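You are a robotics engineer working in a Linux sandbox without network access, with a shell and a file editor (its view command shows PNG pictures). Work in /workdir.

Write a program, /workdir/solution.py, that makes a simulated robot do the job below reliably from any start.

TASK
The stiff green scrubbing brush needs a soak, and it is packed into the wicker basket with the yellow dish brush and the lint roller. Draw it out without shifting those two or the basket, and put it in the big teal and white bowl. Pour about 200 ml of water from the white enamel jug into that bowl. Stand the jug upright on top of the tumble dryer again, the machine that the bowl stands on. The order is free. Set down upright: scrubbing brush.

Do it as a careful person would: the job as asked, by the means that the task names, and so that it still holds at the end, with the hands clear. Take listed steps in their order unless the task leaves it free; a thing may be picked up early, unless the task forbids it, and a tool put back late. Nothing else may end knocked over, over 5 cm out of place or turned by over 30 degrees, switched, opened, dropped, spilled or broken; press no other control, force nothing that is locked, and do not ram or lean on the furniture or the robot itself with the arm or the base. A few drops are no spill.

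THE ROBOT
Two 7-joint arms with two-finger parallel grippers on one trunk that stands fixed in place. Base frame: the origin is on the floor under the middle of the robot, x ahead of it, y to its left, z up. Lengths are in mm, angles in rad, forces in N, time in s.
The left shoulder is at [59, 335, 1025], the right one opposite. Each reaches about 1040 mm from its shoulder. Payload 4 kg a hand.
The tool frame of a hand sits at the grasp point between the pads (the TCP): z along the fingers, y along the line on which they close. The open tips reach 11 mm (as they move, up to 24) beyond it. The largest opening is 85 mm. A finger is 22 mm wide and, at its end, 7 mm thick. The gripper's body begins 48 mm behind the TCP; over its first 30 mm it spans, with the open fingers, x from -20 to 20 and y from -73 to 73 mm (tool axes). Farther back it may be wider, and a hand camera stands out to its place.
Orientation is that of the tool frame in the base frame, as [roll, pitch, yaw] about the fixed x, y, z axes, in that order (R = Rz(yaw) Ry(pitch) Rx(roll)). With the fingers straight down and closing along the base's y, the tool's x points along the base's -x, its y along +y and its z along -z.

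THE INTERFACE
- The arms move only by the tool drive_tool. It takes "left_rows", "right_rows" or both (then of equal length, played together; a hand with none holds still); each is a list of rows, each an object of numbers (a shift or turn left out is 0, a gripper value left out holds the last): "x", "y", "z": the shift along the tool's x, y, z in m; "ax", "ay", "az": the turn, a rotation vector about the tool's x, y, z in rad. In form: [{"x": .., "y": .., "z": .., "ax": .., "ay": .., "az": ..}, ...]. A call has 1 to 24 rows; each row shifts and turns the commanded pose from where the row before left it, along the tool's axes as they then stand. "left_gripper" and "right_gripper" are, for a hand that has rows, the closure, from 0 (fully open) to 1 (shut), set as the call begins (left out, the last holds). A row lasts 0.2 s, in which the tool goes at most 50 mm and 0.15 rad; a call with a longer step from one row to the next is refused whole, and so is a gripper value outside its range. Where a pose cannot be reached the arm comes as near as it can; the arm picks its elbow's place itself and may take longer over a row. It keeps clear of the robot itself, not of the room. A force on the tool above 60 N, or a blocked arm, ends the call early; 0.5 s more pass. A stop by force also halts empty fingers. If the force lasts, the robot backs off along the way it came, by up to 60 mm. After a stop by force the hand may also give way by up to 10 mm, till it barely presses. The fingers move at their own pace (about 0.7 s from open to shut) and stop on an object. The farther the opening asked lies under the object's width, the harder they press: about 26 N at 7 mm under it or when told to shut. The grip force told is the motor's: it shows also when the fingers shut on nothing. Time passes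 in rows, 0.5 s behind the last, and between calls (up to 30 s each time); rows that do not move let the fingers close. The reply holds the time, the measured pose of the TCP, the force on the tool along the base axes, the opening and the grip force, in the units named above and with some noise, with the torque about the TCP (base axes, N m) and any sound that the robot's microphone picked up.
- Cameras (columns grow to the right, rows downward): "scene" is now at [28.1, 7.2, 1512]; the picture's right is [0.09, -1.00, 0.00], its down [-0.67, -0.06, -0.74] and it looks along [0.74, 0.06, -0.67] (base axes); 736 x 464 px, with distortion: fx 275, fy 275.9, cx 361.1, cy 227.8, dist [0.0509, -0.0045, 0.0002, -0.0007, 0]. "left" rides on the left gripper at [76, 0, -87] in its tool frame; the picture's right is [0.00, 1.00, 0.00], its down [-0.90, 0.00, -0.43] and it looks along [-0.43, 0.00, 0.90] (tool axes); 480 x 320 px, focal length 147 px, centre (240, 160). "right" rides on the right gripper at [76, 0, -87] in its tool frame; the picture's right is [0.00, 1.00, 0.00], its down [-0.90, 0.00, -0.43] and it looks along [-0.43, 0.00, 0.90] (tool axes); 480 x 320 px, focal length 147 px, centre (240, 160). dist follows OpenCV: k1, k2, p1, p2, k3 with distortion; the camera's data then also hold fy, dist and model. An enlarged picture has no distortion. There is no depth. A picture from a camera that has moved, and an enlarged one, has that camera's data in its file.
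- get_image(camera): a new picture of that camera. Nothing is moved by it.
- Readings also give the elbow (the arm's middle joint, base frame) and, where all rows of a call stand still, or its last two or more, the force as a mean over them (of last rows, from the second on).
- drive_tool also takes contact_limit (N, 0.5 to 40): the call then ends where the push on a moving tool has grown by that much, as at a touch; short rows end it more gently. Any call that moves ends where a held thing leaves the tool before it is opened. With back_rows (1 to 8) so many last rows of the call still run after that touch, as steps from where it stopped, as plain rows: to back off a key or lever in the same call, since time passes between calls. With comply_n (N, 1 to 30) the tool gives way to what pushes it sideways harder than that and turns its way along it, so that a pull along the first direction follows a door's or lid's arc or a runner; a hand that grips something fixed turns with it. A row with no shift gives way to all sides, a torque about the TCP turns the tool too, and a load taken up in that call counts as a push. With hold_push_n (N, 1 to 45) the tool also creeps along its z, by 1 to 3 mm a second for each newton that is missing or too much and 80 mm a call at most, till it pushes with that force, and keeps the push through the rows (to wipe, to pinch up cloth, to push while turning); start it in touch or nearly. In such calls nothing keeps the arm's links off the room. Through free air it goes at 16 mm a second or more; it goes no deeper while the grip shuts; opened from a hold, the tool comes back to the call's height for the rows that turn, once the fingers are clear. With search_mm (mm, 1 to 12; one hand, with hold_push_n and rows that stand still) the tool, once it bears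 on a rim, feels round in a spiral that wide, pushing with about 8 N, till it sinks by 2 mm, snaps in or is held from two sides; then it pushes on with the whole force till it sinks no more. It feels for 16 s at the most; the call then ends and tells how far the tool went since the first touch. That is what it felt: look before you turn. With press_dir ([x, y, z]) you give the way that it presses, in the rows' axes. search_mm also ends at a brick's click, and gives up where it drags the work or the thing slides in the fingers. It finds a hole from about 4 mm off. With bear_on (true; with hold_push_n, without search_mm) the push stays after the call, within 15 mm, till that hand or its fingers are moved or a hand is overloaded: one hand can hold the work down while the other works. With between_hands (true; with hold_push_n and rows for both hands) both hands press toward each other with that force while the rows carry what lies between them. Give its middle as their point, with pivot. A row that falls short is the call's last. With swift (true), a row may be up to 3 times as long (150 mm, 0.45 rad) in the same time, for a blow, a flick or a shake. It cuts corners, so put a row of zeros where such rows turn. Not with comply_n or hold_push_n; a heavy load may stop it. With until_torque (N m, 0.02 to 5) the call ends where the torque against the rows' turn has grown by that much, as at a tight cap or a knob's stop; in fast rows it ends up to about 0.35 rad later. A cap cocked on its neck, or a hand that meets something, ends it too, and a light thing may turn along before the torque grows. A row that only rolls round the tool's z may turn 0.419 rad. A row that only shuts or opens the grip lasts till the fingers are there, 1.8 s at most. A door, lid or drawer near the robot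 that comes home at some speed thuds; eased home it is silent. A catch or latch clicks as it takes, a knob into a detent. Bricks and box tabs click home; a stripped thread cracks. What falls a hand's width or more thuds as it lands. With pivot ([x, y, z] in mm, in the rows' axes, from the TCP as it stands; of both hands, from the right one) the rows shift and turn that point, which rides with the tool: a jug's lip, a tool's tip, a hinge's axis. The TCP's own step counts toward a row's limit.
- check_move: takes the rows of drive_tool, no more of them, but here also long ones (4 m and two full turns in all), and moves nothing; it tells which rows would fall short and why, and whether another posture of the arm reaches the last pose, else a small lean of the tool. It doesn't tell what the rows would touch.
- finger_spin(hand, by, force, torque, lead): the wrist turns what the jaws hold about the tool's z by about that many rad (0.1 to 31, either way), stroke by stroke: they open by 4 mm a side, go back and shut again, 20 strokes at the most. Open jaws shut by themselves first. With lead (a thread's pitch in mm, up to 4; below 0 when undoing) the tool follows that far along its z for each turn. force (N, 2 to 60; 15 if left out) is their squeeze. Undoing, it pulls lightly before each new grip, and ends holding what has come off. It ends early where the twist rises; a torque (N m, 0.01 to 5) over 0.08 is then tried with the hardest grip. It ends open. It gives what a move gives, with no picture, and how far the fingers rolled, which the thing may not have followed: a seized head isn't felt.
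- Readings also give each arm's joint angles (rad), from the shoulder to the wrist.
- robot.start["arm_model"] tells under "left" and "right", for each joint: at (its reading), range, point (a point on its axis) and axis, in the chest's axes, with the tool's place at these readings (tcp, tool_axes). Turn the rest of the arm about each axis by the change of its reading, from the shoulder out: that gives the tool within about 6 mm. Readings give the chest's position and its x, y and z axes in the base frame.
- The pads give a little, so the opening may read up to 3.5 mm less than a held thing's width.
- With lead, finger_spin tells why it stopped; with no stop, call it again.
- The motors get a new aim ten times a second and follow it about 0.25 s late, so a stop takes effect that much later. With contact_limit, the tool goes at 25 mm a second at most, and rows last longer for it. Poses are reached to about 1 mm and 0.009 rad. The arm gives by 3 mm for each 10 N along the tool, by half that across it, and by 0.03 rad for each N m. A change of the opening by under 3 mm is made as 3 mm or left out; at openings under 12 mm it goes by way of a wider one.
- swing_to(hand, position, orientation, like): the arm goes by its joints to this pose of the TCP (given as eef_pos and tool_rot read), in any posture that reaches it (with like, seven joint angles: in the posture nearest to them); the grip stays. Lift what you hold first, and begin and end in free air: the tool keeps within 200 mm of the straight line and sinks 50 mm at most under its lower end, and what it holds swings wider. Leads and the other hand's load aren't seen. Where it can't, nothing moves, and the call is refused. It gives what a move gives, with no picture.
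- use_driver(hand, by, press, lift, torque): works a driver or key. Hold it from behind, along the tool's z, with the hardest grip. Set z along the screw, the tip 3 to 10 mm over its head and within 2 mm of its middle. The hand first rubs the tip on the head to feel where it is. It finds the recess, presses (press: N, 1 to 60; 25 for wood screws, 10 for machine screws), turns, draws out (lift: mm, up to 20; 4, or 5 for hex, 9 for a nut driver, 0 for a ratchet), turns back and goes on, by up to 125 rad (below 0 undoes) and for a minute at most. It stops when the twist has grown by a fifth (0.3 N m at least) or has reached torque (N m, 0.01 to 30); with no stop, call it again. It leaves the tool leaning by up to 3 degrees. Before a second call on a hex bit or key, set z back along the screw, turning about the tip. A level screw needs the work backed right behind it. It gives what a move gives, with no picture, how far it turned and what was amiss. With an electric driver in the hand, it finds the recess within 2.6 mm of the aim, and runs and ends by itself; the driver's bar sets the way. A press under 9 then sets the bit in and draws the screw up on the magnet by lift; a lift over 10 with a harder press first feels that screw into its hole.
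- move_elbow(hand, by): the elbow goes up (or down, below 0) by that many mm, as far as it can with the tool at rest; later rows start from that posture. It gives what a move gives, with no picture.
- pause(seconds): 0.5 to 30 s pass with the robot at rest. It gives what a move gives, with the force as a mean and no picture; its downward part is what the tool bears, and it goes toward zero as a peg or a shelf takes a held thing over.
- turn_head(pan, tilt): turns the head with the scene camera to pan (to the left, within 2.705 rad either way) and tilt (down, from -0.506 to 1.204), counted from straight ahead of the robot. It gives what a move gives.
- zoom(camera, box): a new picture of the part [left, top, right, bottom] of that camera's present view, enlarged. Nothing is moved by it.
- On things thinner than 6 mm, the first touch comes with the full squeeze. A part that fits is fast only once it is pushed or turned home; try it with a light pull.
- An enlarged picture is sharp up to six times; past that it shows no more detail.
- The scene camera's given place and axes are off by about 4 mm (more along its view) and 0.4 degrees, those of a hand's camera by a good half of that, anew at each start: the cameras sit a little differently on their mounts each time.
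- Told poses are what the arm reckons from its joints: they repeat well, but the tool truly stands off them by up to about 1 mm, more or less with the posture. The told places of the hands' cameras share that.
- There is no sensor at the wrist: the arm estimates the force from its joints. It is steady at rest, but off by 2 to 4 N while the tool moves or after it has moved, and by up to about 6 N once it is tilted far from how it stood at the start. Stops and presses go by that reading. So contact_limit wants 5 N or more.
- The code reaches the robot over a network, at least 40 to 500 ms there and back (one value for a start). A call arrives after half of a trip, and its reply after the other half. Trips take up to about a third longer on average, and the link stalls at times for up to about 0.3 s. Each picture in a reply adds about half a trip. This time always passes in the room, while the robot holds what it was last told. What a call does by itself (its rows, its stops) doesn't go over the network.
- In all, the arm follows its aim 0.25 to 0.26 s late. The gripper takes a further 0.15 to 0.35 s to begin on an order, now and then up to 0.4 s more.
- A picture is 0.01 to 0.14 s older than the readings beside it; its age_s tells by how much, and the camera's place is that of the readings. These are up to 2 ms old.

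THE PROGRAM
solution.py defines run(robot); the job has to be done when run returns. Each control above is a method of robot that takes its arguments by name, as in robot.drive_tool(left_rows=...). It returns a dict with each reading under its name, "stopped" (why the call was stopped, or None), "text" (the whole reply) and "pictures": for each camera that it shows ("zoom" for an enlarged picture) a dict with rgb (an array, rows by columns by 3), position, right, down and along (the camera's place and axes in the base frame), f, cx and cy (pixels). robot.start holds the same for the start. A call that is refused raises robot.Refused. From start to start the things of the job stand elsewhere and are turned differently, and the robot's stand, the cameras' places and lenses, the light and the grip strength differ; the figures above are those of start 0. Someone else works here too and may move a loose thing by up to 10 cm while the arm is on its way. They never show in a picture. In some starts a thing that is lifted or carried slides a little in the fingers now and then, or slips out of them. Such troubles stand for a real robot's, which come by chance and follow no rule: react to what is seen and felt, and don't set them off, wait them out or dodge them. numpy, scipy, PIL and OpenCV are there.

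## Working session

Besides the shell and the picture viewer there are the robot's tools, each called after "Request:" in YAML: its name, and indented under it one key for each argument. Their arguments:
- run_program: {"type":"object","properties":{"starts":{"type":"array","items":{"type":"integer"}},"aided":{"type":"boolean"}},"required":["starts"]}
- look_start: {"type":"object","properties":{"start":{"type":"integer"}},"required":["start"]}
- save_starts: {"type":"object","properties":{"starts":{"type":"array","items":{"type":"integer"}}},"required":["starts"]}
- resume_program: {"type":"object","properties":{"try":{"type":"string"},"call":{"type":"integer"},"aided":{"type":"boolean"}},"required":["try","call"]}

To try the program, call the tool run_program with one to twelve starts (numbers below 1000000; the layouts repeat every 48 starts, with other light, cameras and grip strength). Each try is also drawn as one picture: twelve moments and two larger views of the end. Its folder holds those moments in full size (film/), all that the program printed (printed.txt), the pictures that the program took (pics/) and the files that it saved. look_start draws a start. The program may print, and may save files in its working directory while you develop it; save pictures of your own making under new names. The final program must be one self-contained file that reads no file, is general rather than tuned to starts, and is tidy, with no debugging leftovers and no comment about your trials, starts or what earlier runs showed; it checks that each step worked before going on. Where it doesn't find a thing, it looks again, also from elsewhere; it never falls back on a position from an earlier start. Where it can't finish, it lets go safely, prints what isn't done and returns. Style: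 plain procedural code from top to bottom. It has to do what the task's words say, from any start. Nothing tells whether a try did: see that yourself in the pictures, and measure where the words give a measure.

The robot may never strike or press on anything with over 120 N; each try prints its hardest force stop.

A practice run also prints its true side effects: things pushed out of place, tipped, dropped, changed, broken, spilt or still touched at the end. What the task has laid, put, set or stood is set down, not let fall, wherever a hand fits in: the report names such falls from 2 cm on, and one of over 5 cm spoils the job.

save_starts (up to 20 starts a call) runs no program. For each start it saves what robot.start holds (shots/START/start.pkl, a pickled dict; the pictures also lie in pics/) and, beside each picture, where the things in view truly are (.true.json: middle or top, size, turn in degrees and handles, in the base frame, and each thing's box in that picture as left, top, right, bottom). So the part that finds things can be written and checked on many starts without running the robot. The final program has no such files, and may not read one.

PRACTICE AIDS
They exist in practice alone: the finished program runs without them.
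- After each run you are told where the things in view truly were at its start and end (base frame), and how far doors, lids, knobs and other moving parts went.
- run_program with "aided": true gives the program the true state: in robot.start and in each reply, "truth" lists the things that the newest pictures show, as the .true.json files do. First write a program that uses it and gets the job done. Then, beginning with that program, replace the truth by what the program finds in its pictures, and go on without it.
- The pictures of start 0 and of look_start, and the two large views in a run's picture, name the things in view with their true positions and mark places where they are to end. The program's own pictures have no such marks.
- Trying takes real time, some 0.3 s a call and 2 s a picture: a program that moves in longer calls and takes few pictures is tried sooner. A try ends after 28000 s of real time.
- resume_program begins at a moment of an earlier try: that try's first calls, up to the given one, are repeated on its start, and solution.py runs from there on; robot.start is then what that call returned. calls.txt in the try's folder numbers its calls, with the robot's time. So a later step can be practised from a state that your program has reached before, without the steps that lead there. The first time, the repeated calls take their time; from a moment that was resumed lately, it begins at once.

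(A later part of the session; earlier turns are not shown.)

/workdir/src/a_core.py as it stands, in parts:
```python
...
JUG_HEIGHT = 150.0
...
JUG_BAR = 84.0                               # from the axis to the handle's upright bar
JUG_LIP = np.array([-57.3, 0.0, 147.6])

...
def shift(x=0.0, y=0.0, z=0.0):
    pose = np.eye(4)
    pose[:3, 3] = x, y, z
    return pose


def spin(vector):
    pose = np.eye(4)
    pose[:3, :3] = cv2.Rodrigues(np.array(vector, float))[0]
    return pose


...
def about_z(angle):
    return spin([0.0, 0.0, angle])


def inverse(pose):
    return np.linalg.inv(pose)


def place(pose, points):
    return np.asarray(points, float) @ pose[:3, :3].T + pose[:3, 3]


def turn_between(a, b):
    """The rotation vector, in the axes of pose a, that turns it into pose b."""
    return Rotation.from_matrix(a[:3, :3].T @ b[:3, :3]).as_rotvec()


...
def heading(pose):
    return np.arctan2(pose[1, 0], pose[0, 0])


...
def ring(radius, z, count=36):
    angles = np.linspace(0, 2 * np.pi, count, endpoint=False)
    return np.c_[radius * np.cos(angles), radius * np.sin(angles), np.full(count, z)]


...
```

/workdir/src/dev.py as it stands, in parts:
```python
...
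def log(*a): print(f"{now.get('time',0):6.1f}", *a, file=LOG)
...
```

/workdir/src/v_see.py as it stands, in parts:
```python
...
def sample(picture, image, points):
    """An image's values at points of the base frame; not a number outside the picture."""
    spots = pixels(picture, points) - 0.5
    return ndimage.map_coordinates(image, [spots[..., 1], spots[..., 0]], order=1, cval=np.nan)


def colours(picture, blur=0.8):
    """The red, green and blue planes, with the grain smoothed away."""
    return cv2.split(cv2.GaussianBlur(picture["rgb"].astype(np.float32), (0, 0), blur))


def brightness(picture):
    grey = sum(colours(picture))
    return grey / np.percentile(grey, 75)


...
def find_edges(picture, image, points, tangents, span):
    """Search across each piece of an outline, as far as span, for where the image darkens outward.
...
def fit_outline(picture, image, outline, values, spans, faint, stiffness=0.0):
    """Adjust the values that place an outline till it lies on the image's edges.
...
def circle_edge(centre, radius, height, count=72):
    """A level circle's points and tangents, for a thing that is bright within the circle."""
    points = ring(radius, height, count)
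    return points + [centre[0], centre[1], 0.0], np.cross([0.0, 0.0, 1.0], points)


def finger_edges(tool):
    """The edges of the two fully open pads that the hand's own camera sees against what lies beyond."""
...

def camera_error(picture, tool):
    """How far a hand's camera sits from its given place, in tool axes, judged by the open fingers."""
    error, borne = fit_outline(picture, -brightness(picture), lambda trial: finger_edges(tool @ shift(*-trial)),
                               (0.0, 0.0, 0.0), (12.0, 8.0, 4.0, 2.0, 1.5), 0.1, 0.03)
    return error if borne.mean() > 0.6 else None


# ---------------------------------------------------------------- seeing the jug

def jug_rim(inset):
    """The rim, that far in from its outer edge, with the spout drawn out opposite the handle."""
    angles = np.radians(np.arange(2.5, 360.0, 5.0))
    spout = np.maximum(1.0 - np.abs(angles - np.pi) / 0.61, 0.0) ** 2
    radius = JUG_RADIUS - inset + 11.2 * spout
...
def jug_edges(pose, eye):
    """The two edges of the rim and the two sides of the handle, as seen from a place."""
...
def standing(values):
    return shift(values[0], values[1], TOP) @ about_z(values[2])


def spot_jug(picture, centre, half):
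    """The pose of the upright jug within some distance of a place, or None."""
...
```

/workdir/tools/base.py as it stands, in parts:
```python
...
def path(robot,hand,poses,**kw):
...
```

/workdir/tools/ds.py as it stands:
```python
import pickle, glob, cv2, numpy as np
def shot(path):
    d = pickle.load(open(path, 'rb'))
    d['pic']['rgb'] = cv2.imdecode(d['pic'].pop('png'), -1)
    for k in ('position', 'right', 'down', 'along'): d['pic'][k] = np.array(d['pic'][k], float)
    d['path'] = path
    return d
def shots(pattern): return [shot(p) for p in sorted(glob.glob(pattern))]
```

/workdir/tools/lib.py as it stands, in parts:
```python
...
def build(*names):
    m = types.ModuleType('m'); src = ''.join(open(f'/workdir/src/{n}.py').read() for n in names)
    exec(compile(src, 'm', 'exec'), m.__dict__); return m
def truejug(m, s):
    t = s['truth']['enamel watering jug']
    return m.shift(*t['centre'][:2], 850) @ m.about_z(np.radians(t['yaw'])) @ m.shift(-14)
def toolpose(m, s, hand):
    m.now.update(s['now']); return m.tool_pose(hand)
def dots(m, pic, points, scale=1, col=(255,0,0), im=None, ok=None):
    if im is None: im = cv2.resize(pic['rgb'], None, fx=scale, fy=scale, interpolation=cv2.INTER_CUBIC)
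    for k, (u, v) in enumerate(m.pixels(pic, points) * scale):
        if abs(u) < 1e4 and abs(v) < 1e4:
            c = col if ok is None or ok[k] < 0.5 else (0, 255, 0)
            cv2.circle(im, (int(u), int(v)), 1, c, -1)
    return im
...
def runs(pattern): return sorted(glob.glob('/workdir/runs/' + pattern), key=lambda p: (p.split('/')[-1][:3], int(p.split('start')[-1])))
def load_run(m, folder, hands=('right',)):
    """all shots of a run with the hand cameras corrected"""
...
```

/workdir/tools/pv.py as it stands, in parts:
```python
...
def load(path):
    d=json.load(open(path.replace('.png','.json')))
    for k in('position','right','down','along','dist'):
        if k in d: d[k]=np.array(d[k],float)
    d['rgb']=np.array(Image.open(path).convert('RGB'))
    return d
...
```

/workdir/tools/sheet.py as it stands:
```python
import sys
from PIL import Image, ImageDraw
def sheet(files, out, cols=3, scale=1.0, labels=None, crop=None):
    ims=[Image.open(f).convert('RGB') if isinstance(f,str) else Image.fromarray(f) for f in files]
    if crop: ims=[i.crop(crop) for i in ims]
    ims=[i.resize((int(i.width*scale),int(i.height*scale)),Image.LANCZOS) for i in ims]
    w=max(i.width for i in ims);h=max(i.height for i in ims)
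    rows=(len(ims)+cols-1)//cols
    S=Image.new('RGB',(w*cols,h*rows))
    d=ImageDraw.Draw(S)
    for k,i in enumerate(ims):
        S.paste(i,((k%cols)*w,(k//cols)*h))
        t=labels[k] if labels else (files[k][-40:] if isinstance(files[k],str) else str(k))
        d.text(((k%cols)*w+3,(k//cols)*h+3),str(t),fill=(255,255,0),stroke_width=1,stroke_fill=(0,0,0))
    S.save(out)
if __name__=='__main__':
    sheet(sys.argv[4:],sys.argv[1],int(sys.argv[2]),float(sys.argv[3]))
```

View /workdir/view/a.png

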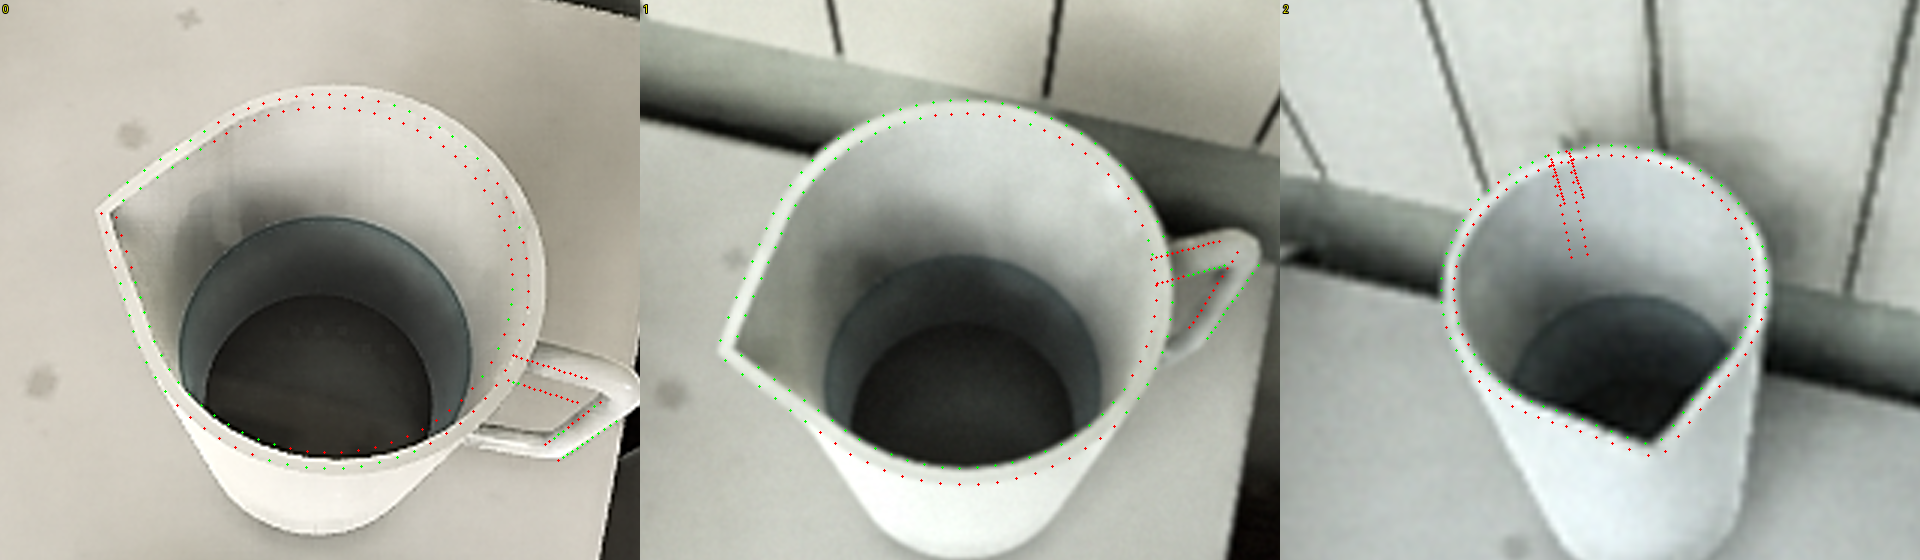

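```bash
cd /workdir && python3 - <<'EOF'
import json,glob
for k in range(20):
    T={}
    for f in glob.glob(f'shots/{k}/pics/*.true.json'):
        d=json.load(open(f)); d=d if isinstance(d,list) else d.get('things',d.get('truth'))
        for t in d: T[t['name']]=t
    print(k,*[(T[n]['size'] if n in T else None) for n in ('enamel watering jug','teal mixing bowl','scrubbing brush','wicker basket')])
EOF
grep -n "shot\|r \[" runs/012_start9/log.txt | sed -n 8,22p | cut -c1-200; python3 - <<'EOF'
import sys; sys.path.insert(0,"/workdir/tools")
from lib import *
for s in shots('/workdir/runs/012_start9/shot_*jugtop.pkl')+shots('/workdir/runs/012_start9/shot_*nominal.pkl')+shots('/workdir/runs/012_start1/shot_*nominal.pkl'): print({k:v for k,v in s['pic'].items() if k!='rgb'}, s['truth']['enamel watering jug'])
EOF
```

```text
0 [149.0, 100.0, 150.0] [220.0, 220.0, 96.0] [163.0, 63.0, 84.0] None
1 [149.0, 100.0, 150.0] [220.0, 220.0, 96.0] [163.0, 63.0, 84.0] None
2 [149.0, 100.0, 150.0] [220.0, 220.0, 96.0] [163.0, 63.0, 84.0] [360.0, 250.0, 130.0]
3 [149.0, 100.0, 150.0] [220.0, 220.0, 96.0] [163.0, 63.0, 84.0] [360.0, 250.0, 130.0]
4 [149.0, 100.0, 150.0] [220.0, 220.0, 96.0] [163.0, 63.0, 84.0] None
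5 [149.0, 100.0, 150.0] [220.0, 220.0, 96.0] [163.0, 63.0, 84.0] [360.0, 250.0, 130.0]
6 [149.0, 100.0, 150.0] [220.0, 220.0, 96.0] [163.0, 63.0, 84.0] None
7 [149.0, 100.0, 150.0] [220.0, 220.0, 96.0] [163.0, 63.0, 84.0] None
8 [149.0, 100.0, 150.0] [220.0, 220.0, 96.0] [163.0, 63.0, 84.0] None
9 [149.0, 100.0, 150.0] [220.0, 220.0, 96.0] [163.0, 63.0, 84.0] None
10 [149.0, 100.0, 150.0] [220.0, 220.0, 96.0] [163.0, 63.0, 84.0] None
11 [149.0, 100.0, 150.0] [220.0, 220.0, 96.0] [163.0, 63.0, 84.0] None
12 [149.0, 100.0, 150.0] [220.0, 220.0, 96.0] [163.0, 63.0, 84.0] None
13 [149.0, 100.0, 150.0] [220.0, 220.0, 96.0] [163.0, 63.0, 84.0] None
14 [149.0, 100.0, 150.0] [220.0, 220.0, 96.0] [163.0, 63.0, 84.0] None
15 [149.0, 100.0, 150.0] [220.0, 220.0, 96.0] [163.0, 63.0, 84.0] None
16 [149.0, 100.0, 150.0] [220.0, 220.0, 96.0] [163.0, 63.0, 84.0] None
17 [149.0, 100.0, 150.0] [220.0, 220.0, 96.0] [163.0, 63.0, 84.0] None
18 [149.0, 100.0, 150.0] [220.0, 220.0, 96.0] [163.0, 63.0, 84.0] [360.0, 250.0, 130.0]
19 [149.0, 100.0, 150.0] [220.0, 220.0, 96.0] [163.0, 63.0, 84.0] None
11:  37.5 shot 4 halfleft | jug [808.0, -163.0, 925.0] y-90.0 t0 | bowl [564.0, -150.0, 898.0] y101.0 t0 | brush [747.0, 213.0, 900.0] y0.0 t0
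13:  42.3 shot 5 scene | jug [808.0, -163.0, 925.0] y-90.0 t0 | bowl [564.0, -150.0, 898.0] y101.0 t0 | brush [747.0, 213.0, 900.0] y0.0 t0
14:  42.3 shot 6 scenejug | jug [808.0, -163.0, 925.0] y-90.0 t0 | bowl [564.0, -150.0, 898.0] y101.0 t0 | brush [747.0, 213.0, 900.0] y0.0 t0
15:  42.3 shot 7 scenetop | jug [808.0, -163.0, 925.0] y-90.0 t0 | bowl [564.0, -150.0, 898.0] y101.0 t0 | brush [747.0, 213.0, 900.0] y0.0 t0
16:  42.3 shot 8 bowl | jug [808.0, -163.0, 925.0] y-90.0 t0 | bowl [564.0, -150.0, 898.0] y101.0 t0 | brush [747.0, 213.0, 900.0] y0.0 t0
17:  47.4    r [ 765. -156. 1120.] err 1.1 0.006 F [-2.3, 0.0, 2.1] w 85.3 0.1 q [ 0.34  0.53  0.2   1.14 -0.17  0.78  0.11]
18:  47.4 shot 9 nominal | jug [808.0, -163.0, 925.0] y-90.0 t0 | bowl [564.0, -150.0, 898.0] y101.0 t0 | brush [747.0, 213.0, 900.0] y0.0 t0
19:  49.6    r [ 716. -163. 1090.] err 1.0 0.004 F [0.8, 2.3, 1.4] w 85.3 0.1 q [ 0.35  0.43  0.17  1.41 -0.17  0.61  0.14]
20:  49.6 shot 10 jugtop | jug [808.0, -163.0, 925.0] y-90.0 t0 | bowl [564.0, -150.0, 898.0] y101.0 t0 | brush [747.0, 213.0, 900.0] y0.0 t0
21:  52.6    r [ 717. -163. 1090.] err 0.0 0.000 F [0.9, 1.8, 1.7] w 26.0 0.0 q [ 0.35  0.43  0.17  1.41 -0.17  0.61  0.14]
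22:  55.6    r [ 806. -195. 1054.] err 1.6 0.005 F [1.1, 1.8, 1.2] w 26.0 0.1 q [ 0.28  0.56  0.13  1.55 -0.23  0.01  0.15]
23:  55.6 shot 11 prepinch | jug [808.0, -163.0, 925.0] y-90.0 t0 | bowl [564.0, -150.0, 898.0] y101.0 t0 | brush [747.0, 213.0, 900.0] y0.0 t0
24:  55.6 shot 12 jugtop | jug [808.0, -163.0, 925.0] y-90.0 t0 | bowl [564.0, -150.0, 898.0] y101.0 t0 | brush [747.0, 213.0, 900.0] y0.0 t0
25:  58.4    r [ 717. -164. 1089.] err 1.7 0.007 F [0.3, 1.5, 0.1] w 26.0 0.1 q [ 0.39  0.43  0.22  1.42 -0.19  0.61  0.15]
26:  61.0    r [ 717. -164. 1088.] err 0.0 0.000 F [1.1, 1.9, 1.0] w 85.3 0.1 q [ 0.38  0.43  0.21  1.42 -0.2   0.61  0.17]
{'position': array([ 718.9, -162.2, 1205.1]), 'right': array([ 0.3, -1. , -0. ]), 'down': array([-0.9, -0.2, -0.3]), 'along': array([ 0.2,  0.1, -1. ]), 'f': 300.2, 'cx': 226.8, 'cy': 185.5, 'age_s': 0.045} {'name': 'enamel watering jug', 'centre': [808.0, -163.0, 925.0], 'size': [149.0, 100.0, 150.0], 'yaw': -90.0, 'tilt': 0, 'foot_top_z': [850.0, 1000.0]}
{'position': array([ 772.4, -199.9, 1163.8]), 'right': array([ 0.1, -1. , -0. ]), 'down': array([-0.8, -0.1, -0.5]), 'along': array([ 0.5,  0.1, -0.8]), 'f': 243.0, 'cx': 322.5, 'cy': 56.1, 'age_s': 0.043} {'name': 'enamel watering jug', 'centre': [808.0, -163.0, 925.0], 'size': [149.0, 100.0, 150.0], 'yaw': -90.0, 'tilt': 0, 'foot_top_z': [850.0, 1000.0]}
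{'position': array([ 767.4, -156. , 1235.5]), 'right': array([ 0.2, -1. , -0. ]), 'down': array([-0.9, -0.2, -0.3]), 'along': array([ 0.2,  0.1, -1. ]), 'f': 147.3, 'cx': 240.0, 'cy': 160.0, 'age_s': 0.021} {'name': 'enamel watering jug', 'centre': [808.0, -163.0, 925.0], 'size': [149.0, 100.0, 150.0], 'yaw': -90.0, 'tilt': 0, 'foot_top_z': [850.0, 1000.0]}
{'position': array([ 851.3, -119.6, 1232.6]), 'right': array([ 0.3, -1. ,  0. ]), 'down': array([-0.9, -0.3, -0.3]), 'along': array([ 0.2,  0.1, -1. ]), 'f': 147.3, 'cx': 240.0, 'cy': 160.0, 'age_s': 0.046} {'name': 'enamel watering jug', 'centre': [975.0, -121.0, 925.0], 'size': [149.0, 100.0, 150.0], 'yaw': -60.0, 'tilt': 0, 'foot_top_z': [850.0, 1000.0]}
```

```bash
cd /workdir && cat > /tmp/t2.py <<'EOF'
import sys; sys.path.insert(0,"/workdir/tools")
from lib import *
m=build('a_core','v_see')
for st in (9,10,5):
  for s in shots(f'/workdir/runs/012_start{st}/shot_*.pkl'):
    if not any(t in s['path'] for t in ('nominal','jugtop')): continue
    pic=s['pic']; T=truejug(m,s); img=m.brightness(pic); tool=toolpose(m,s,'right'); best=None
    for dz in range(-15,16,5):
      for dx in (-5,0,5):
        f=lambda t:m.jug_edges(m.shift(*-tool[:3,:3]@t)@T,pic['position'])
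        v,b=m.fit_outline(pic,img,f,(dx,0,dz),(5,2.5,2,1.5),0.03)
        if best is None or b.sum()>best[1]: best=v,b.sum()
    e=m.camera_error(pic,tool)
    print(st,s['path'][-15:],best[0],round(best[1]),e)
s=shots('/workdir/runs/012_start9/shot_010*')[0]; pic=s['pic']; tool=toolpose(m,s,'right'); e=m.camera_error(pic,tool)
im=dots(m,pic,m.finger_edges(tool@m.shift(*-e))[0],2); dots(m,pic,m.finger_edges(tool)[0],2,(0,255,0),im)
cv2.imwrite('/workdir/view/a.png',im[380:,:,::-1])
EOF
python3 /tmp/t2.py
```

```text
9 009_nominal.pkl [-1.9 -1.4  6. ] 127 [ 4.2  2.5 -1.5]
9 _010_jugtop.pkl [-2.  -1.3  6.6] 150 [ 3.   1.9 -0.9]
9 _012_jugtop.pkl [-3.4 -0.8  8.1] 93 None
10 009_nominal.pkl [-1.7 -3.   2.9] 97 [-1.5 -1.   3.6]
10 _010_jugtop.pkl [-1.2 -3.2  2.7] 119 [-0.8 -0.6  2.1]
10 _012_jugtop.pkl [-1.5 -2.7  3.4] 96 None
5 009_nominal.pkl [-0.1  1.2 -6.8] 125 [ 0.6  0.5 -6.9]
5 _010_jugtop.pkl [ 0.3  1.1 -7.8] 126 [ 1.2  0.7 -7.8]
5 _012_jugtop.pkl [ 1.2  0.9 -7.8] 93 None
```

View /workdir/view/a.png

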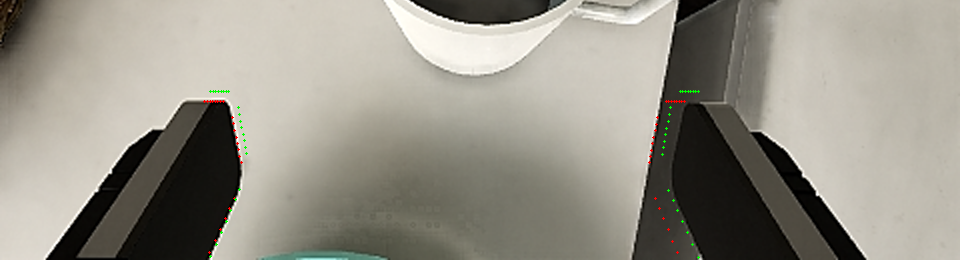

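```bash
cd /workdir && python3 - <<'EOF'
s=open('src/v_see.py').read()
a=s.index('def camera_error'); b=s.index('# ---------------------------------------------------------------- seeing the jug')
s=s[:a]+'''def camera_error(picture, tool):
    """How far a hand's camera sits from its given place, in tool axes, judged by the open fingers; or None."""
    def outline(error):
        return finger_edges(tool @ shift(*-error))

    grey = brightness(picture)
    black = np.nanmedian(sample(picture, grey, place(tool, [(0.0, y, z) for y in (-44.0, 44.0) for z in (-8, -14)])))
    error = fit_outline(picture, -np.minimum(grey, black + 0.15), outline, (0, 0, 0), (12.0, 8.0, 4.0), 0.05, 0.03)[0]
    error, borne = fit_outline(picture, -grey, outline, error, (2.5, 1.5, 1.5), 0.1, 0.03)
    return error if borne.mean() > 0.7 else None


'''+s[b:]
open('src/v_see.py','w').write(s)
EOF
cat > /tmp/t2.py <<'EOF'
import sys; sys.path.insert(0,"/workdir/tools")
from lib import *
m=build('a_core','v_see')
for f in runs('012*')+runs('008*'):
  out=[]; L=shots(f+'/shot_*.pkl')
  for s in L:
    tag=s['path'].split('_')[-1][:-4]; hand='left' if 'brush' in tag else 'right'
    if tag in('nominal','jugtop','brushwide','brushtop') and s['now'][hand+'_width']>84:
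        e=m.camera_error(s['pic'],toolpose(m,s,hand)); out.append(f'{tag[:5]} {e}')
  print(f[-8:],*out)
EOF
python3 /tmp/t2.py
```

```text
2_start0 nomin [ 1.4 -1.6 -2.5] jugto [ 1.4 -1.6 -2.4] brush None
2_start1 nomin [-3.3 -0.4  2.3] jugto None brush None
2_start4 nomin [-0.5  2.   0. ] jugto [ 0.4  0.8 -0.8] brush None
2_start5 nomin [ 0.6  0.5 -6.8] jugto [ 1.1  0.7 -7.8] brush None
2_start6 nomin [ 0.1 -0.4  1.7] jugto [ 0.1 -0.3  1.7] brush None
2_start9 nomin [-0.8 -0.3  5.3] jugto [-0.8 -0.3  4.6] brush None
_start10 nomin [-1.5 -1.   3.5] jugto [-0.8 -0.6  2.1] brush None
_start11 nomin [-0.5 -1.6  3.4] jugto [ 0.6 -2.6  1.7] brush None
_start12 nomin [1.7 1.8 2.8] jugto [1.9 1.6 2.4] brush None
_start13 nomin [3.  0.6 0.4] jugto [ 4.3  0.  -1.3] brush None
_start15 nomin [ 2.1 -1.9 -1.3] jugto [ 2.1 -1.9 -1.6] brush None
_start16 nomin [-4.2  2.3  2.9] jugto [-4.   2.8  2.1] brush None
8_start2 jugto [ 0.1 -2.4  0.6] jugto [ 0.1 -2.9  0.6] jugto [ 0.4 -2.4  0.1] jugto [ 0.1 -2.8  0.4] brush [ 0.9  1.4 -2. ]
8_start3 jugto [ 0.  -0.3  0.4]
8_start8 jugto [0.3 2.8 4.5] jugto [0.3 2.5 5. ] jugto [0.6 2.3 4.7] brush None
```

```bash
cd /workdir && cat > /tmp/t4.py <<'EOF'
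import sys; sys.path.insert(0,"/workdir/tools")
from lib import *
m=build('a_core','v_see')
A=[s for f in runs('012_*')+runs('008_*') for s in load_run(m,f)]
R=[]
for s in A:
    if s['tag'] not in('jugtop',) or s['now']['right_width']<80: continue
    pic=s['pic']; T=truejug(m,s); img=m.brightness(pic); eye=pic['position']
    v,b=m.fit_outline(pic,img,lambda t:m.jug_edges(m.shift(z=t[3])@m.standing(t),eye),(*T[:2,3],m.heading(T),0),(4,2.5,2,1.5),0.03); P=m.shift(z=v[3])@m.standing(v)
    def line(t):
        p,tg=m.circle_edge(P[:2,3],t[1],P[2,3]+t[0])
        q=eye+(p-eye)*((P[2,3]+150-eye[2])/(p[:,2]-eye[2]))[:,None]
        return p,tg*(np.linalg.norm(q[:,:2]-P[:2,3],axis=1)<43)[:,None]
    red=np.log(m.colours(pic)[0]+10)
    hs=np.arange(-6,130,2.); sc=np.array([np.minimum(m.find_edges(pic,-red,*line((h,43+h*0.02)),1.2)[2],0.15).sum() for h in hs])
    hw=hs[hs>18][sc[hs>18].argmax()]; hb=hs[hs<18][sc[hs<18].argmax()]
    w,bw=m.fit_outline(pic,-red,line,(hw,43+hw*.02),(2.5,2,1.5),0.05); bt,bb=m.fit_outline(pic,-red,line,(hb,43),(2.5,2,1.5),0.05)
    print(s['start'],'dz',v[3].round(1),'water',hw,w,round(bw.sum()),'bottom',hb,bt,round(bb.sum())); R.append(np.r_[w,bt])
EOF
python3 /tmp/t4.py
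```

```text
0 dz 0.1 water 82.0 [81.9 44.7] 41 bottom 16.0 [26.4 41.8] 38
1 dz 4.1 water 76.0 [76.7 44.2] 37 bottom 16.0 [27.4 41.3] 34
4 dz 0.6 water 100.0 [102.   44.7] 41 bottom 16.0 [35.  41.1] 37
5 dz 0.6 water 80.0 [80.3 44.3] 39 bottom 16.0 [29.8 41. ] 35
6 dz 0.1 water 82.0 [84.7 44.2] 44 bottom 16.0 [28.1 41.5] 43
9 dz 2.3 water 88.0 [88.6 44.7] 40 bottom 16.0 [31.  41.5] 37
10 dz 0.9 water 90.0 [91.3 44.6] 41 bottom 16.0 [30.2 41.4] 38
11 dz 1.2 water 76.0 [78.9 44. ] 42 bottom 16.0 [29.9 40.8] 41
12 dz -0.0 water 82.0 [82.6 44.4] 44 bottom 16.0 [26.4 41.9] 43
13 dz 0.1 water 80.0 [81.9 44. ] 38 bottom 16.0 [27.8 41.6] 31
15 dz -1.1 water 78.0 [77.1 44.4] 40 bottom 16.0 [26.2 41.5] 38
16 dz -0.3 water 102.0 [104.3  44.6] 43 bottom 16.0 [36.  41.1] 40
2 dz -0.5 water 84.0 [84.2 44.4] 40 bottom 16.0 [25.8 41.9] 37
2 dz 0.2 water 82.0 [82.9 44.9] 41 bottom 16.0 [25.5 41.9] 37
2 dz 0.7 water 82.0 [84.1 44.5] 40 bottom 16.0 [27.2 41.7] 37
2 dz 0.5 water 30.0 [29.3 43.5] 25 bottom 6.0 [13.6 41.3] 40
3 dz -0.7 water 100.0 [101.6  45. ] 42 bottom 14.0 [32.1 41.8] 37
8 dz -0.9 water 76.0 [76.4 44.3] 41 bottom 16.0 [27.4 40.9] 38
8 dz -0.0 water 76.0 [76.4 44.3] 40 bottom 16.0 [26.5 41.2] 37
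8 dz 0.3 water 30.0 [31.  43.6] 20 bottom 6.0 [13.8 41.4] 39
```

```bash
cd /workdir && cat >> src/v_see.py <<'EOF'


def spot_held_jug(picture, expected):
    """The pose of the jug in the hand, allowing for it to have sagged, swivelled or slid; or None."""
    image, eye = brightness(picture), picture["position"]

    def pose(values):
        return expected @ shift(*(JUG_GRIP + values[3:])) @ spin(values[:3]) @ shift(*-JUG_GRIP)

    def outline(values):
        return jug_edges(pose(values), eye)

    guesses = [np.array([0.0, -sag, swivel, 0.0, 0.0, 0.0])
               for sag in np.arange(-0.05, 0.26, 0.05) for swivel in np.arange(-0.4, 0.31, 0.05)]
    contrasts = np.array([find_edges(picture, image, *outline(guess), 4.0)[2] for guess in guesses])
    scores = (contrasts / np.hypot(contrasts, 0.04)).sum(axis=1)
    fits = [fit_outline(picture, image, outline, guess, (6.0, 4.0, 2.5, 1.5), 0.03, np.array([3, 3, 3, 1, 0.3, 0.3]))
            for guess in [np.zeros(6)] + [guesses[index] for index in np.argsort(-scores)[:3]]]
    values, borne = max(fits, key=lambda fit: fit[1].sum())
    return pose(values), borne.sum()


def inner_radius(height):
    return 42.7 + 0.021 * height


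def jug_content(pose, level):
    """The millilitres in the jug when its water stands at a level of the base frame."""
    x, y = np.mgrid[-46.0:46.5, -46.0:46.5]
    surface = (level - pose[2, 3] - pose[2, 0] * x - pose[2, 1] * y) / pose[2, 2]
    floor = np.maximum((np.hypot(x, y) - inner_radius(0.0)) / 0.021, JUG_FLOOR)
    return np.maximum(np.minimum(surface, JUG_HEIGHT) - floor, 0.0).sum() / 1000.0


def spot_water(picture, pose):
    """The millilitres in a jug of known pose, from the line where the water meets its wall; or None."""
    eye = place(inverse(pose), picture["position"])
    spokes = ring(1.0, 0.0, 90)
    rise = spokes @ pose[2, :3]
    red = -np.log(colours(picture)[0] + 10.0)

    def outline(values):
        heights = (values[0] - pose[2, 3] - inner_radius(0.0) * rise) / (pose[2, 2] + 0.021 * rise)
        points = spokes * inner_radius(heights)[:, None] + np.outer(heights, [0.0, 0.0, 1.0])
        at_rim = points + (eye - points) * ((JUG_HEIGHT - heights) / (eye[2] - heights))[:, None]
        seen = (np.linalg.norm(at_rim[:, :2], axis=1) < 42.0) & (heights > JUG_FLOOR) & (heights < 125.0)
        points = place(pose, points)
        return points, np.gradient(points, axis=0) * seen[:, None]

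    levels = pose[2, 3] + np.arange(-25.0, 135.0, 1.0)
    scores = np.array([np.minimum(find_edges(picture, red, *outline([level]), 0.8)[2], 0.12).sum()
                       for level in levels])
    peaks = (scores == ndimage.maximum_filter(scores, 9)) & (scores > 0.6 * scores.max())
    level, borne = fit_outline(picture, red, outline, [levels[peaks][-1]], (1.5, 1.0), 0.05)
    return jug_content(pose, level[0]), borne.sum(), level[0]
EOF
python3 - <<'EOF'
s=open('src/a_core.py').read()
s=s.replace("JUG_LIP = ","JUG_FLOOR = 7.0\nJUG_GRIP = np.array([JUG_BAR, 0.0, 101.0])   # where the pads cross that bar\nJUG_LIP = ",1)
open('src/a_core.py','w').write(s)
EOF
cat > /tmp/t5.py <<'EOF'
import sys; sys.path.insert(0,"/workdir/tools")
from lib import *
m=build('a_core','v_see')
for f in runs('008_*'):
    held=None
    for s in load_run(m,f):
        pic=s['pic']; t=s['truth']['enamel watering jug']
        if s['tag']=='jugtop': P=m.spot_jug(pic,truejug(m,s)[:2,3],20)[0]; print(s['start'],'top',np.array(m.spot_water(pic,P)))
        if s['tag'] in('pregrip','ingrip'): P=m.spot_jug(pic,truejug(m,s)[:2,3],20)[0]; print(s['start'],s['tag'],np.array(m.spot_water(pic,P)))
        if s['tag']=='gripped': held=m.inverse(toolpose(m,s,'right'))@m.spot_jug(pic,truejug(m,s)[:2,3],20)[0]
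        if held is not None and s['tag'][:4] in('grip','lift','held','down'):
            t0=time.time(); E=toolpose(m,s,'right')@held; P,sc=m.spot_held_jug(pic,E); w=m.spot_water(pic,P)
            d=m.inverse(E@m.shift(*m.JUG_GRIP))@P@m.shift(*m.JUG_GRIP)
            print(s['start'],s['tag'],f"sc {sc:.0f} tilt {np.degrees(np.arccos(min(P[2,2],1))):.1f} true {t['tilt']} rot",np.degrees(m.turn_between(E,P)),'slide',d[:3,3],'dc',m.place(P,[14,0,75])-t['centre'],f"ml {w[0]:.0f} ({w[1]:.0f}) over lip {w[2]-m.place(P,m.JUG_LIP)[2]:.1f} model {m.jug_content(P,m.place(P,m.JUG_LIP)[2]):.0f}",f'{time.time()-t0:.1f}s')
EOF
python3 /tmp/t5.py
```

```text
2 top [459.7  48.4 933.8]
2 top [462.5  48.4 934.2]
2 top [464.1  49.4 934.5]
2 pregrip [467.1  23.5 935. ]
2 ingrip [468.7  28.5 935.2]
2 gripped sc 134 tilt 0.3 true 0 rot [0.  0.3 0. ] slide [-0.1  0.1 -0.3] dc [ 1.8 -0.8  0.1] ml 466 (30) over lip -63.1 model 870 0.3s
2 lifted sc 136 tilt 0.9 true 1 rot [0.1 0.1 0.7] slide [-1.5  0.2 -0.5] dc [ 1.8 -1.   0.2] ml 468 (29) over lip -61.7 model 863 0.3s
2 held0 sc 121 tilt 1.9 true 2 rot [-2.  -1.1  3.2] slide [-0.9 -3.9  0. ] dc [ 0.8 -1.2  0.6] ml 468 (27) over lip -60.7 model 857 0.3s
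2 held35 sc 134 tilt 35.2 true 36 rot [-1.6 -0.4  2. ] slide [-1.3 -4.  -0.6] dc [ 0.1 -0.1 -0.2] ml 469 (34) over lip -18.4 model 610 0.3s
2 held50 sc 132 tilt 50.3 true 51 rot [-1.7 -0.1  5. ] slide [-1.6  0.3 -0.5] dc [ 0.7  0.5 -0.6] ml 460 (13) over lip 2.5 model 436 0.3s
2 held56 sc 135 tilt 56.3 true 57 rot [-1.7  0.   5.1] slide [-1.6  0.4 -0.5] dc [ 1.  -0.1 -0.5] ml 461 (6) over lip 11.3 model 337 0.3s
2 held62 sc 133 tilt 62.4 true 63 rot [-1.7  0.1  5.1] slide [-1.7  0.5 -0.6] dc [ 0.8 -0.2 -0.1] ml 356 (11) over lip 11.8 model 227 0.3s
2 held68 sc 128 tilt 68.1 true 69 rot [-1.8  0.1  4.5] slide [-1.9 -0.2 -0.6] dc [ 0.4  0.4 -0.8] ml 249 (5) over lip 11.5 model 137 0.3s
2 held74 sc 127 tilt 74.1 true 75 rot [-1.7  0.1  4.6] slide [-1.6 -0.3 -0.3] dc [ 0.2  0.6 -0.8] ml 147 (4) over lip 11.0 model 61 0.3s
2 heldback sc 109 tilt 2.8 true 2 rot [-3.   0.4  1.1] slide [-2.7 -6.  -5.8] dc [-0.3  3.1 -1.9] ml 667 (10) over lip -31.0 model 869 0.3s
2 down sc 127 tilt 1.2 true 1 rot [-2.1  0.1  4.7] slide [-0.5 -0.3 -2.7] dc [ 1.5 -0.3  0.1] ml 714 (10) over lip -24.3 model 872 0.3s
2 top [145.   20.8 881.8]
3 top [573.1  49.6 951.9]
3 pregrip [573.1  31.7 951.9]
3 ingrip [571.4  36.7 951.6]
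3 gripped sc 131 tilt 0.2 true 0 rot [ 0.2  0.1 -0. ] slide [-0.7  0.4 -0.9] dc [ 0.2  0.2 -0.8] ml 574 (38) over lip -45.7 model 869 0.3s
3 lifted sc 150 tilt 9.1 true 9 rot [-1.7 -8.5  5.5] slide [-0.   0.9 -0.2] dc [ 0.5 -0.8 -0.4] ml 576 (34) over lip -35.9 model 810 0.3s
3 held0 sc 64 tilt 1.7 true 55 rot [ -2.2   0.4 -22.7] slide [ 2.5 -0.2  6.2] dc [-34.2  43.9  63.7] ml 716 (12) over lip -23.4 model 868 0.3s
3 held35 sc 59 tilt 35.6 true 65 rot [10.1  0.5  3.2] slide [-3.2 10.4 -5.7] dc [-34.1  34.9  19.3] ml 186 (6) over lip -56.0 model 610 0.3s
3 held50 sc 55 tilt 51.1 true 70 rot [ 6.6 -0.4 -3.3] slide [-2.6  3.9 -2.1] dc [-23.3  31.2  12.5] ml 205 (6) over lip -23.3 model 425 0.3s
3 held56 sc 47 tilt 58.4 true 73 rot [ 2.3 -2.2 -4.4] slide [-3.1  1.8 -0.4] dc [-21.9  28.2   9.3] ml 184 (5) over lip -11.6 model 294 0.3s
3 held62 sc 49 tilt 60.0 true 77 rot [  2.6   2.7 -12.9] slide [-3.1 -1.4 -1.2] dc [-16.8  36.9   8.2] ml 168 (6) over lip -12.0 model 280 0.3s
3 held68 sc 40 tilt 67.4 true 81 rot [10.1  0.5  3.2] slide [-3.  10.6 -4.3] dc [-14.8  29.4   1.8] ml 130 (7) over lip -1.7 model 144 0.3s
3 held74 sc 46 tilt 74.3 true 85 rot [  3.7   0.7 -18.8] slide [-0.4  0.7 -0.5] dc [-3.3 41.   6.5] ml 91 (3) over lip 2.1 model 76 0.3s
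8 top [412.5  44.2 926.2]
8 top [414.1  39.3 926.4]
8 pregrip [423.2  16.5 927.9]
8 ingrip [427.2  21.3 928.5]
8 gripped sc 113 tilt 0.5 true 0 rot [-0.   0.5  0.1] slide [-0.8  0.4 -1.1] dc [-0.4  0.4 -0.5] ml 422 (27) over lip -70.4 model 871 0.3s
8 lifted sc 112 tilt 1.1 true 2 rot [-0.1 -0.2  3.8] slide [-1.2  4.6 -2.3] dc [-0.4  1.2 -1.2] ml 415 (23) over lip -69.9 model 861 0.3s
8 held0 sc 108 tilt 1.2 true 2 rot [-1.  -0.7  5.9] slide [-2.3  0.8 -2. ] dc [-0.5  1.3 -0.4] ml 415 (26) over lip -69.8 model 861 0.3s
8 held35 sc 126 tilt 34.6 true 36 rot [-0.4  0.3  7. ] slide [-3.4  5.6 -3.4] dc [ 1.4  2.1 -2.7] ml 422 (16) over lip -25.7 model 617 0.3s
8 held50 sc 122 tilt 50.2 true 51 rot [-1.2  0.2  7.2] slide [-2.4  5.1 -1.6] dc [ 0.3  1.2 -0.6] ml 407 (13) over lip -3.2 model 438 0.3s
8 held56 sc 111 tilt 56.3 true 57 rot [-1.2 -0.2  6.8] slide [-1.4  4.2 -0.9] dc [-0.   0.6 -0.2] ml 415 (14) over lip 7.1 model 337 0.3s
8 held62 sc 117 tilt 62.2 true 63 rot [-1.   0.2  6.3] slide [-2.5  4.2 -1.7] dc [ 0.1  0.8 -1.3] ml 355 (10) over lip 11.4 model 230 0.3s
8 held68 sc 117 tilt 68.5 true 69 rot [-1.3  0.2  6.1] slide [-1.5  3.7 -1. ] dc [ 0.6  0.8 -0.7] ml 237 (5) over lip 11.2 model 130 0.3s
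8 held74 sc 108 tilt 73.9 true 74 rot [-1.1  0.2  5.2] slide [-1.8  2.4 -1.1] dc [ 0.3  0.6 -0.4] ml 141 (9) over lip 10.3 model 62 0.3s
8 heldback sc 94 tilt 3.5 true 2 rot [-3.   1.1  4.7] slide [-4.2 -1.2 -5.4] dc [-2.2  4.6 -2.3] ml 681 (10) over lip -29.4 model 873 0.3s
8 down sc 114 tilt 1.3 true 1 rot [-1.5  0.2  7.2] slide [-1.5  4.2 -1.9] dc [ 0.3  1.  -1. ] ml 689 (10) over lip -28.2 model 873 0.3s
8 top [152.7  19.6 883.2]
```

```bash
cd /workdir && python3 - <<'EOF'
import sys; sys.path.insert(0,'tools')
from ds import *; from sheet import sheet
S=[]
for st in (0,5,9,16):
    for t in ('scenetop','brushwide','brush90','brush40','brush0'):
        S.append(shots(f'runs/012_start{st}/shot_*_{t}.pkl')[0])
for t in ('brushtop','brushgrip','brushup','brushover','bowlend'): S.append(shots(f'runs/008_start8/shot_*_{t}.pkl')[0])
sheet([cv2.resize(s['pic']['rgb'],(390,260),interpolation=cv2.INTER_AREA) for s in S],'view/a.png',5,1.0,[s['path'][-30:] for s in S])
EOF
```

```text
(no output)
```

View /workdir/view/a.png

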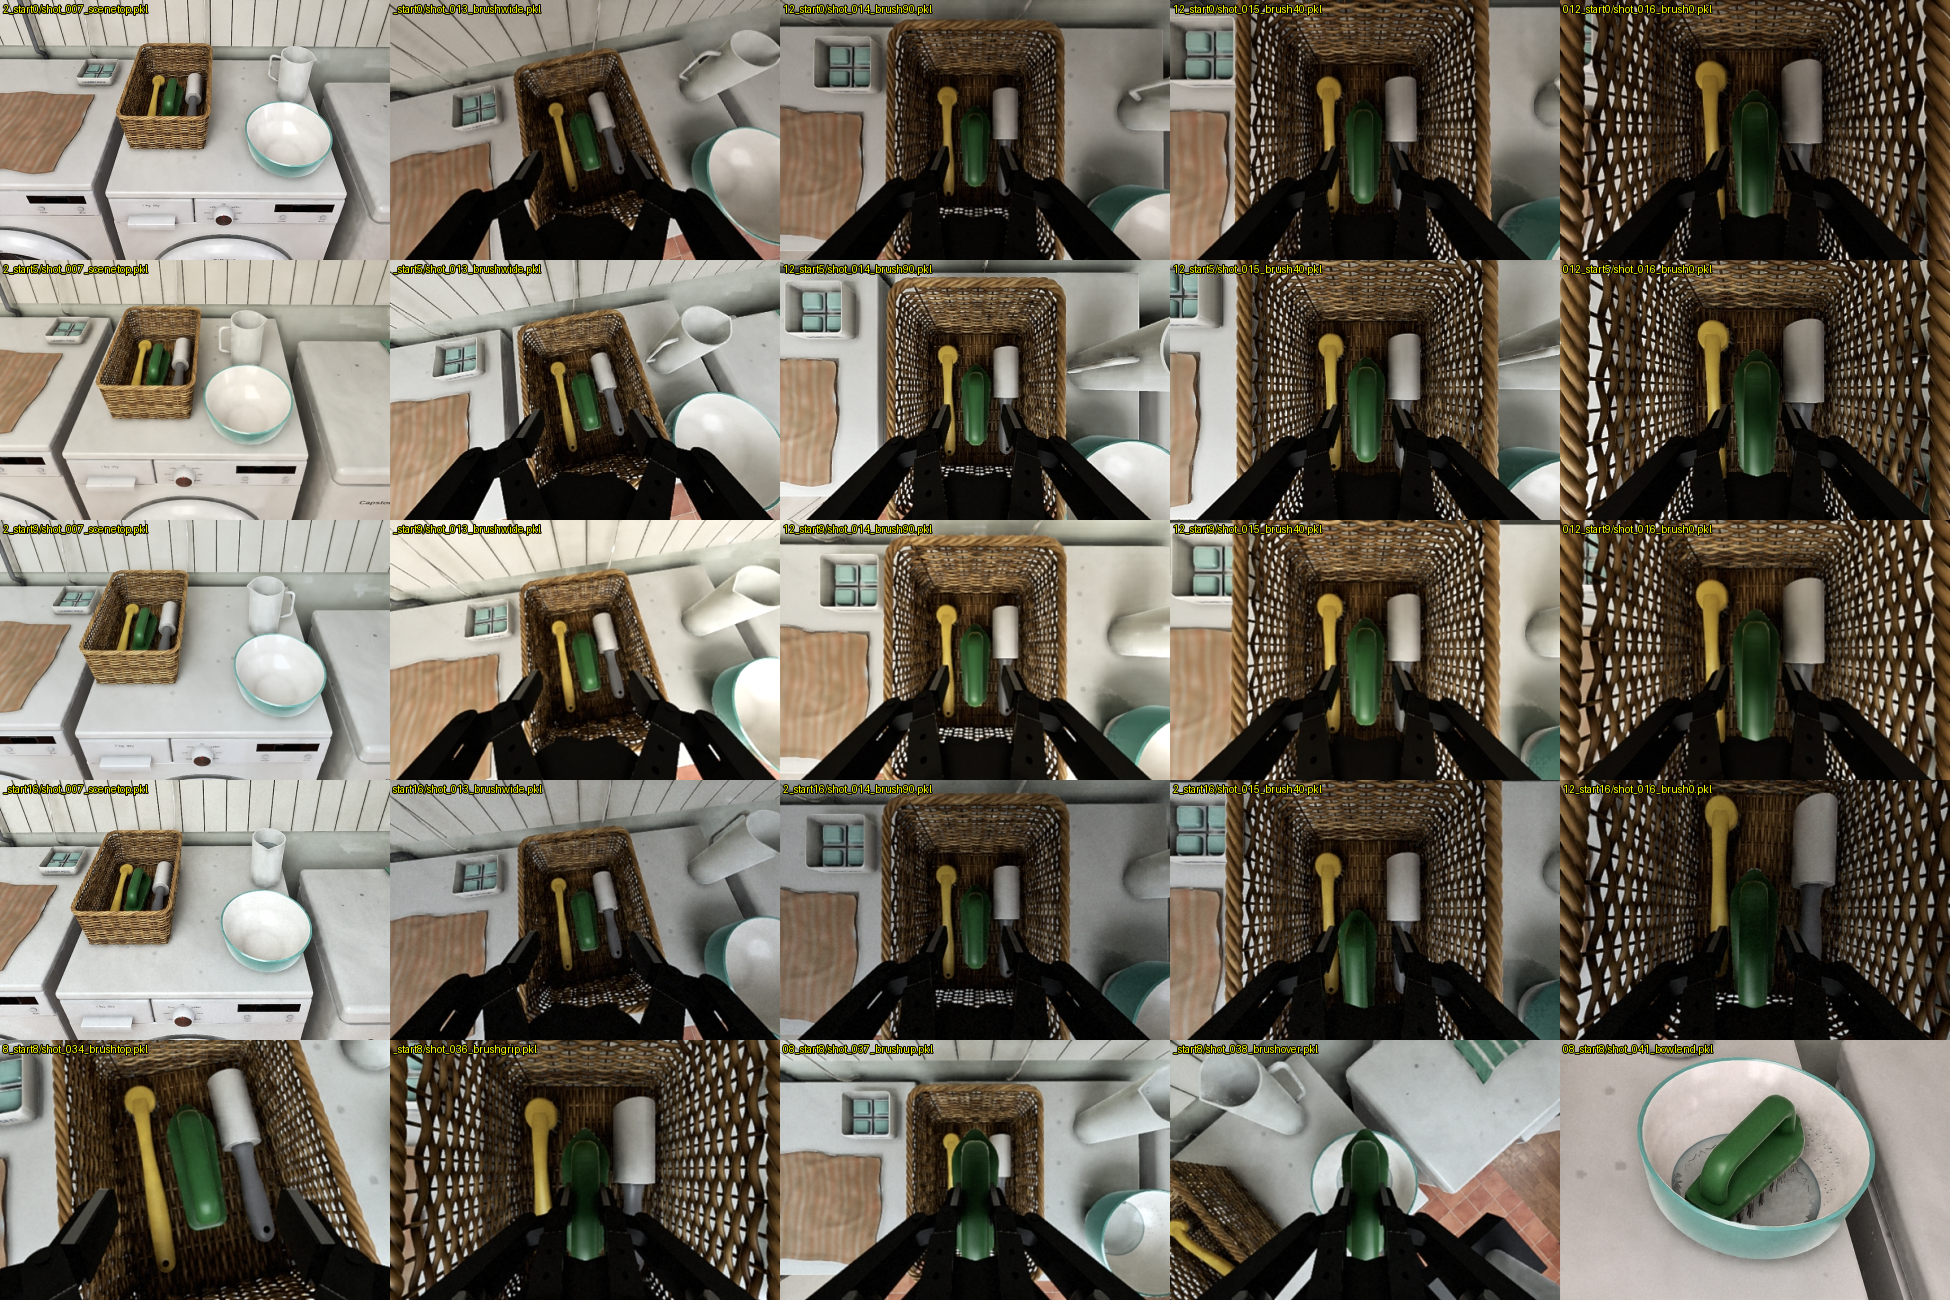

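```bash
cd /workdir && cat > src/v_rest.py <<'EOF'


# ---------------------------------------------------------------- seeing the bowl, the brush and the basket

def tealness(picture):
    red, green, blue = colours(picture)
    return (green + blue - 2 * red) / (red + green + blue + 30.0)


def greenness(picture):
    red, green, blue = colours(picture, 1.0)
    return np.clip((green - np.maximum(red, blue)) / (green + 12.0), -0.05, 0.3)


def brush_edges(pose):
    """The outline of the brush's back, which is pointed toward its x."""
    side = np.c_[BX, BY]
    corners = np.vstack([side[:-1] * [1.0, -1.0], side[::-1], side[:1] * [1.0, -1.0]])
    lengths = np.r_[0.0, np.cumsum(np.linalg.norm(np.diff(corners, axis=0), axis=1))]
    marks = np.linspace(0.0, lengths[-1], 80, endpoint=False)
    points = np.c_[np.interp(marks, lengths, corners[:, 0]), np.interp(marks, lengths, corners[:, 1]),
                   np.full(80, BZ[0])]
    points = place(pose, points)
    return points, np.gradient(points, axis=0)
BX = np.array([-81., -70, -20, 25, 50, 68, 81]); BY = np.array([18., 25, 29, 31, 26, 15, 0]); BZ = [40.]  #DEV
EOF
cat >> tools/lib.py <<'EOF'
def truebrush(m, s):
    t = s['truth']['scrubbing brush']
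    return m.shift(*t['centre'][:2], t['foot_top_z'][0]) @ m.about_z(np.radians(t['yaw']))
def truebowl(s): return np.array(s['truth']['teal mixing bowl']['centre'][:2])
EOF
cat > /tmp/t6.py <<'EOF'
import sys; sys.path.insert(0,"/workdir/tools")
from lib import *
from scipy import optimize
m=build('a_core','v_see','v_rest')
A=[s for f in runs('012_*') for s in shots(f+'/shot_*brush*.pkl') if 'scrubbing brush' in s['fresh']]
I=[(s['pic'],m.greenness(s['pic']),truebrush(m,s)) for s in A]
def setp(x): m.BX[[0,-1]]=x[0:2]; m.BY[:-1]=x[2:8]; m.BZ[0]=x[8]
x=np.r_[m.BX[[0,-1]],m.BY[:-1],m.BZ]
for span in (12,10,8,8,6,6):
    setp(x); O=[m.brush_edges(T) for p,i,T in I]; E=[m.find_edges(p,i,*o,span) for (p,i,T),o in zip(I,O)]
    def res(x):
        setp(x); return np.concatenate([(((m.brush_edges(T)[0]-o[0])*w).sum(1)-d)*c/np.hypot(c,0.05) for (p,i,T),o,(w,d,c) in zip(I,O,E)])
    x=optimize.least_squares(res,x,loss='cauchy',f_scale=3,max_nfev=5).x
print(x); setp(x)
ims=[]
for k in (0,1,2,3,44,45,46,47):
    p,i,T=I[k]; q=dict(p); q['rgb']=np.dstack([((i+0.05)*600).astype(np.uint8)]*3)
    ims.append(dots(m,q,m.brush_edges(T)[0],2)[160:600,360:600])
sheet(ims,'/workdir/view/a.png',8,1.0)
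for s in [s for f in runs('012_*') for s in shots(f+'/shot_*_bowl.pkl')]:
    pic=s['pic']; img=m.tealness(pic); c=truebowl(s)
    v,b=m.fit_outline(pic,-img,lambda t:m.circle_edge(t,t[2],946),(*c,105),(15,8,4,2),0.02)
    w,b2=m.fit_outline(pic,img,lambda t:m.circle_edge(v,t[0],946),(110,),(4,2),0.02)
    print(v[:2]-c,v[2].round(1),w,round(b.sum()),round(b2.sum()),end=' | ')
EOF
python3 /tmp/t6.py
```

```text
[-87.   77.6  12.9  23.5  26.5  30.3  28.7  13.2  39.3]
[-5.2  1.9] 103.8 [108.] 71 64 | [-5.  -0.2] 105.4 [109.8] 69 64 | [-10.3  -5.9] 104.3 [108.6] 71 64 | [-6.9 -1. ] 105.9 [110.] 70 61 | [-2.3 -3.3] 105.6 [110.1] 71 63 | [-1.9  3.1] 104.6 [108.9] 70 63 | [ 4.3 -1.2] 105.8 [110.] 71 63 | [ 7.1 -0.6] 106.6 [110.5] 70 61 | [ 6.4 -4.9] 106.8 [111.] 70 61 | [-2.9 -7.8] 106.0 [110.3] 71 64 | [-2.5  0.1] 105.7 [109.7] 71 63 | [-2.5 -1.7] 105.3 [109.8] 71 64 | 
```

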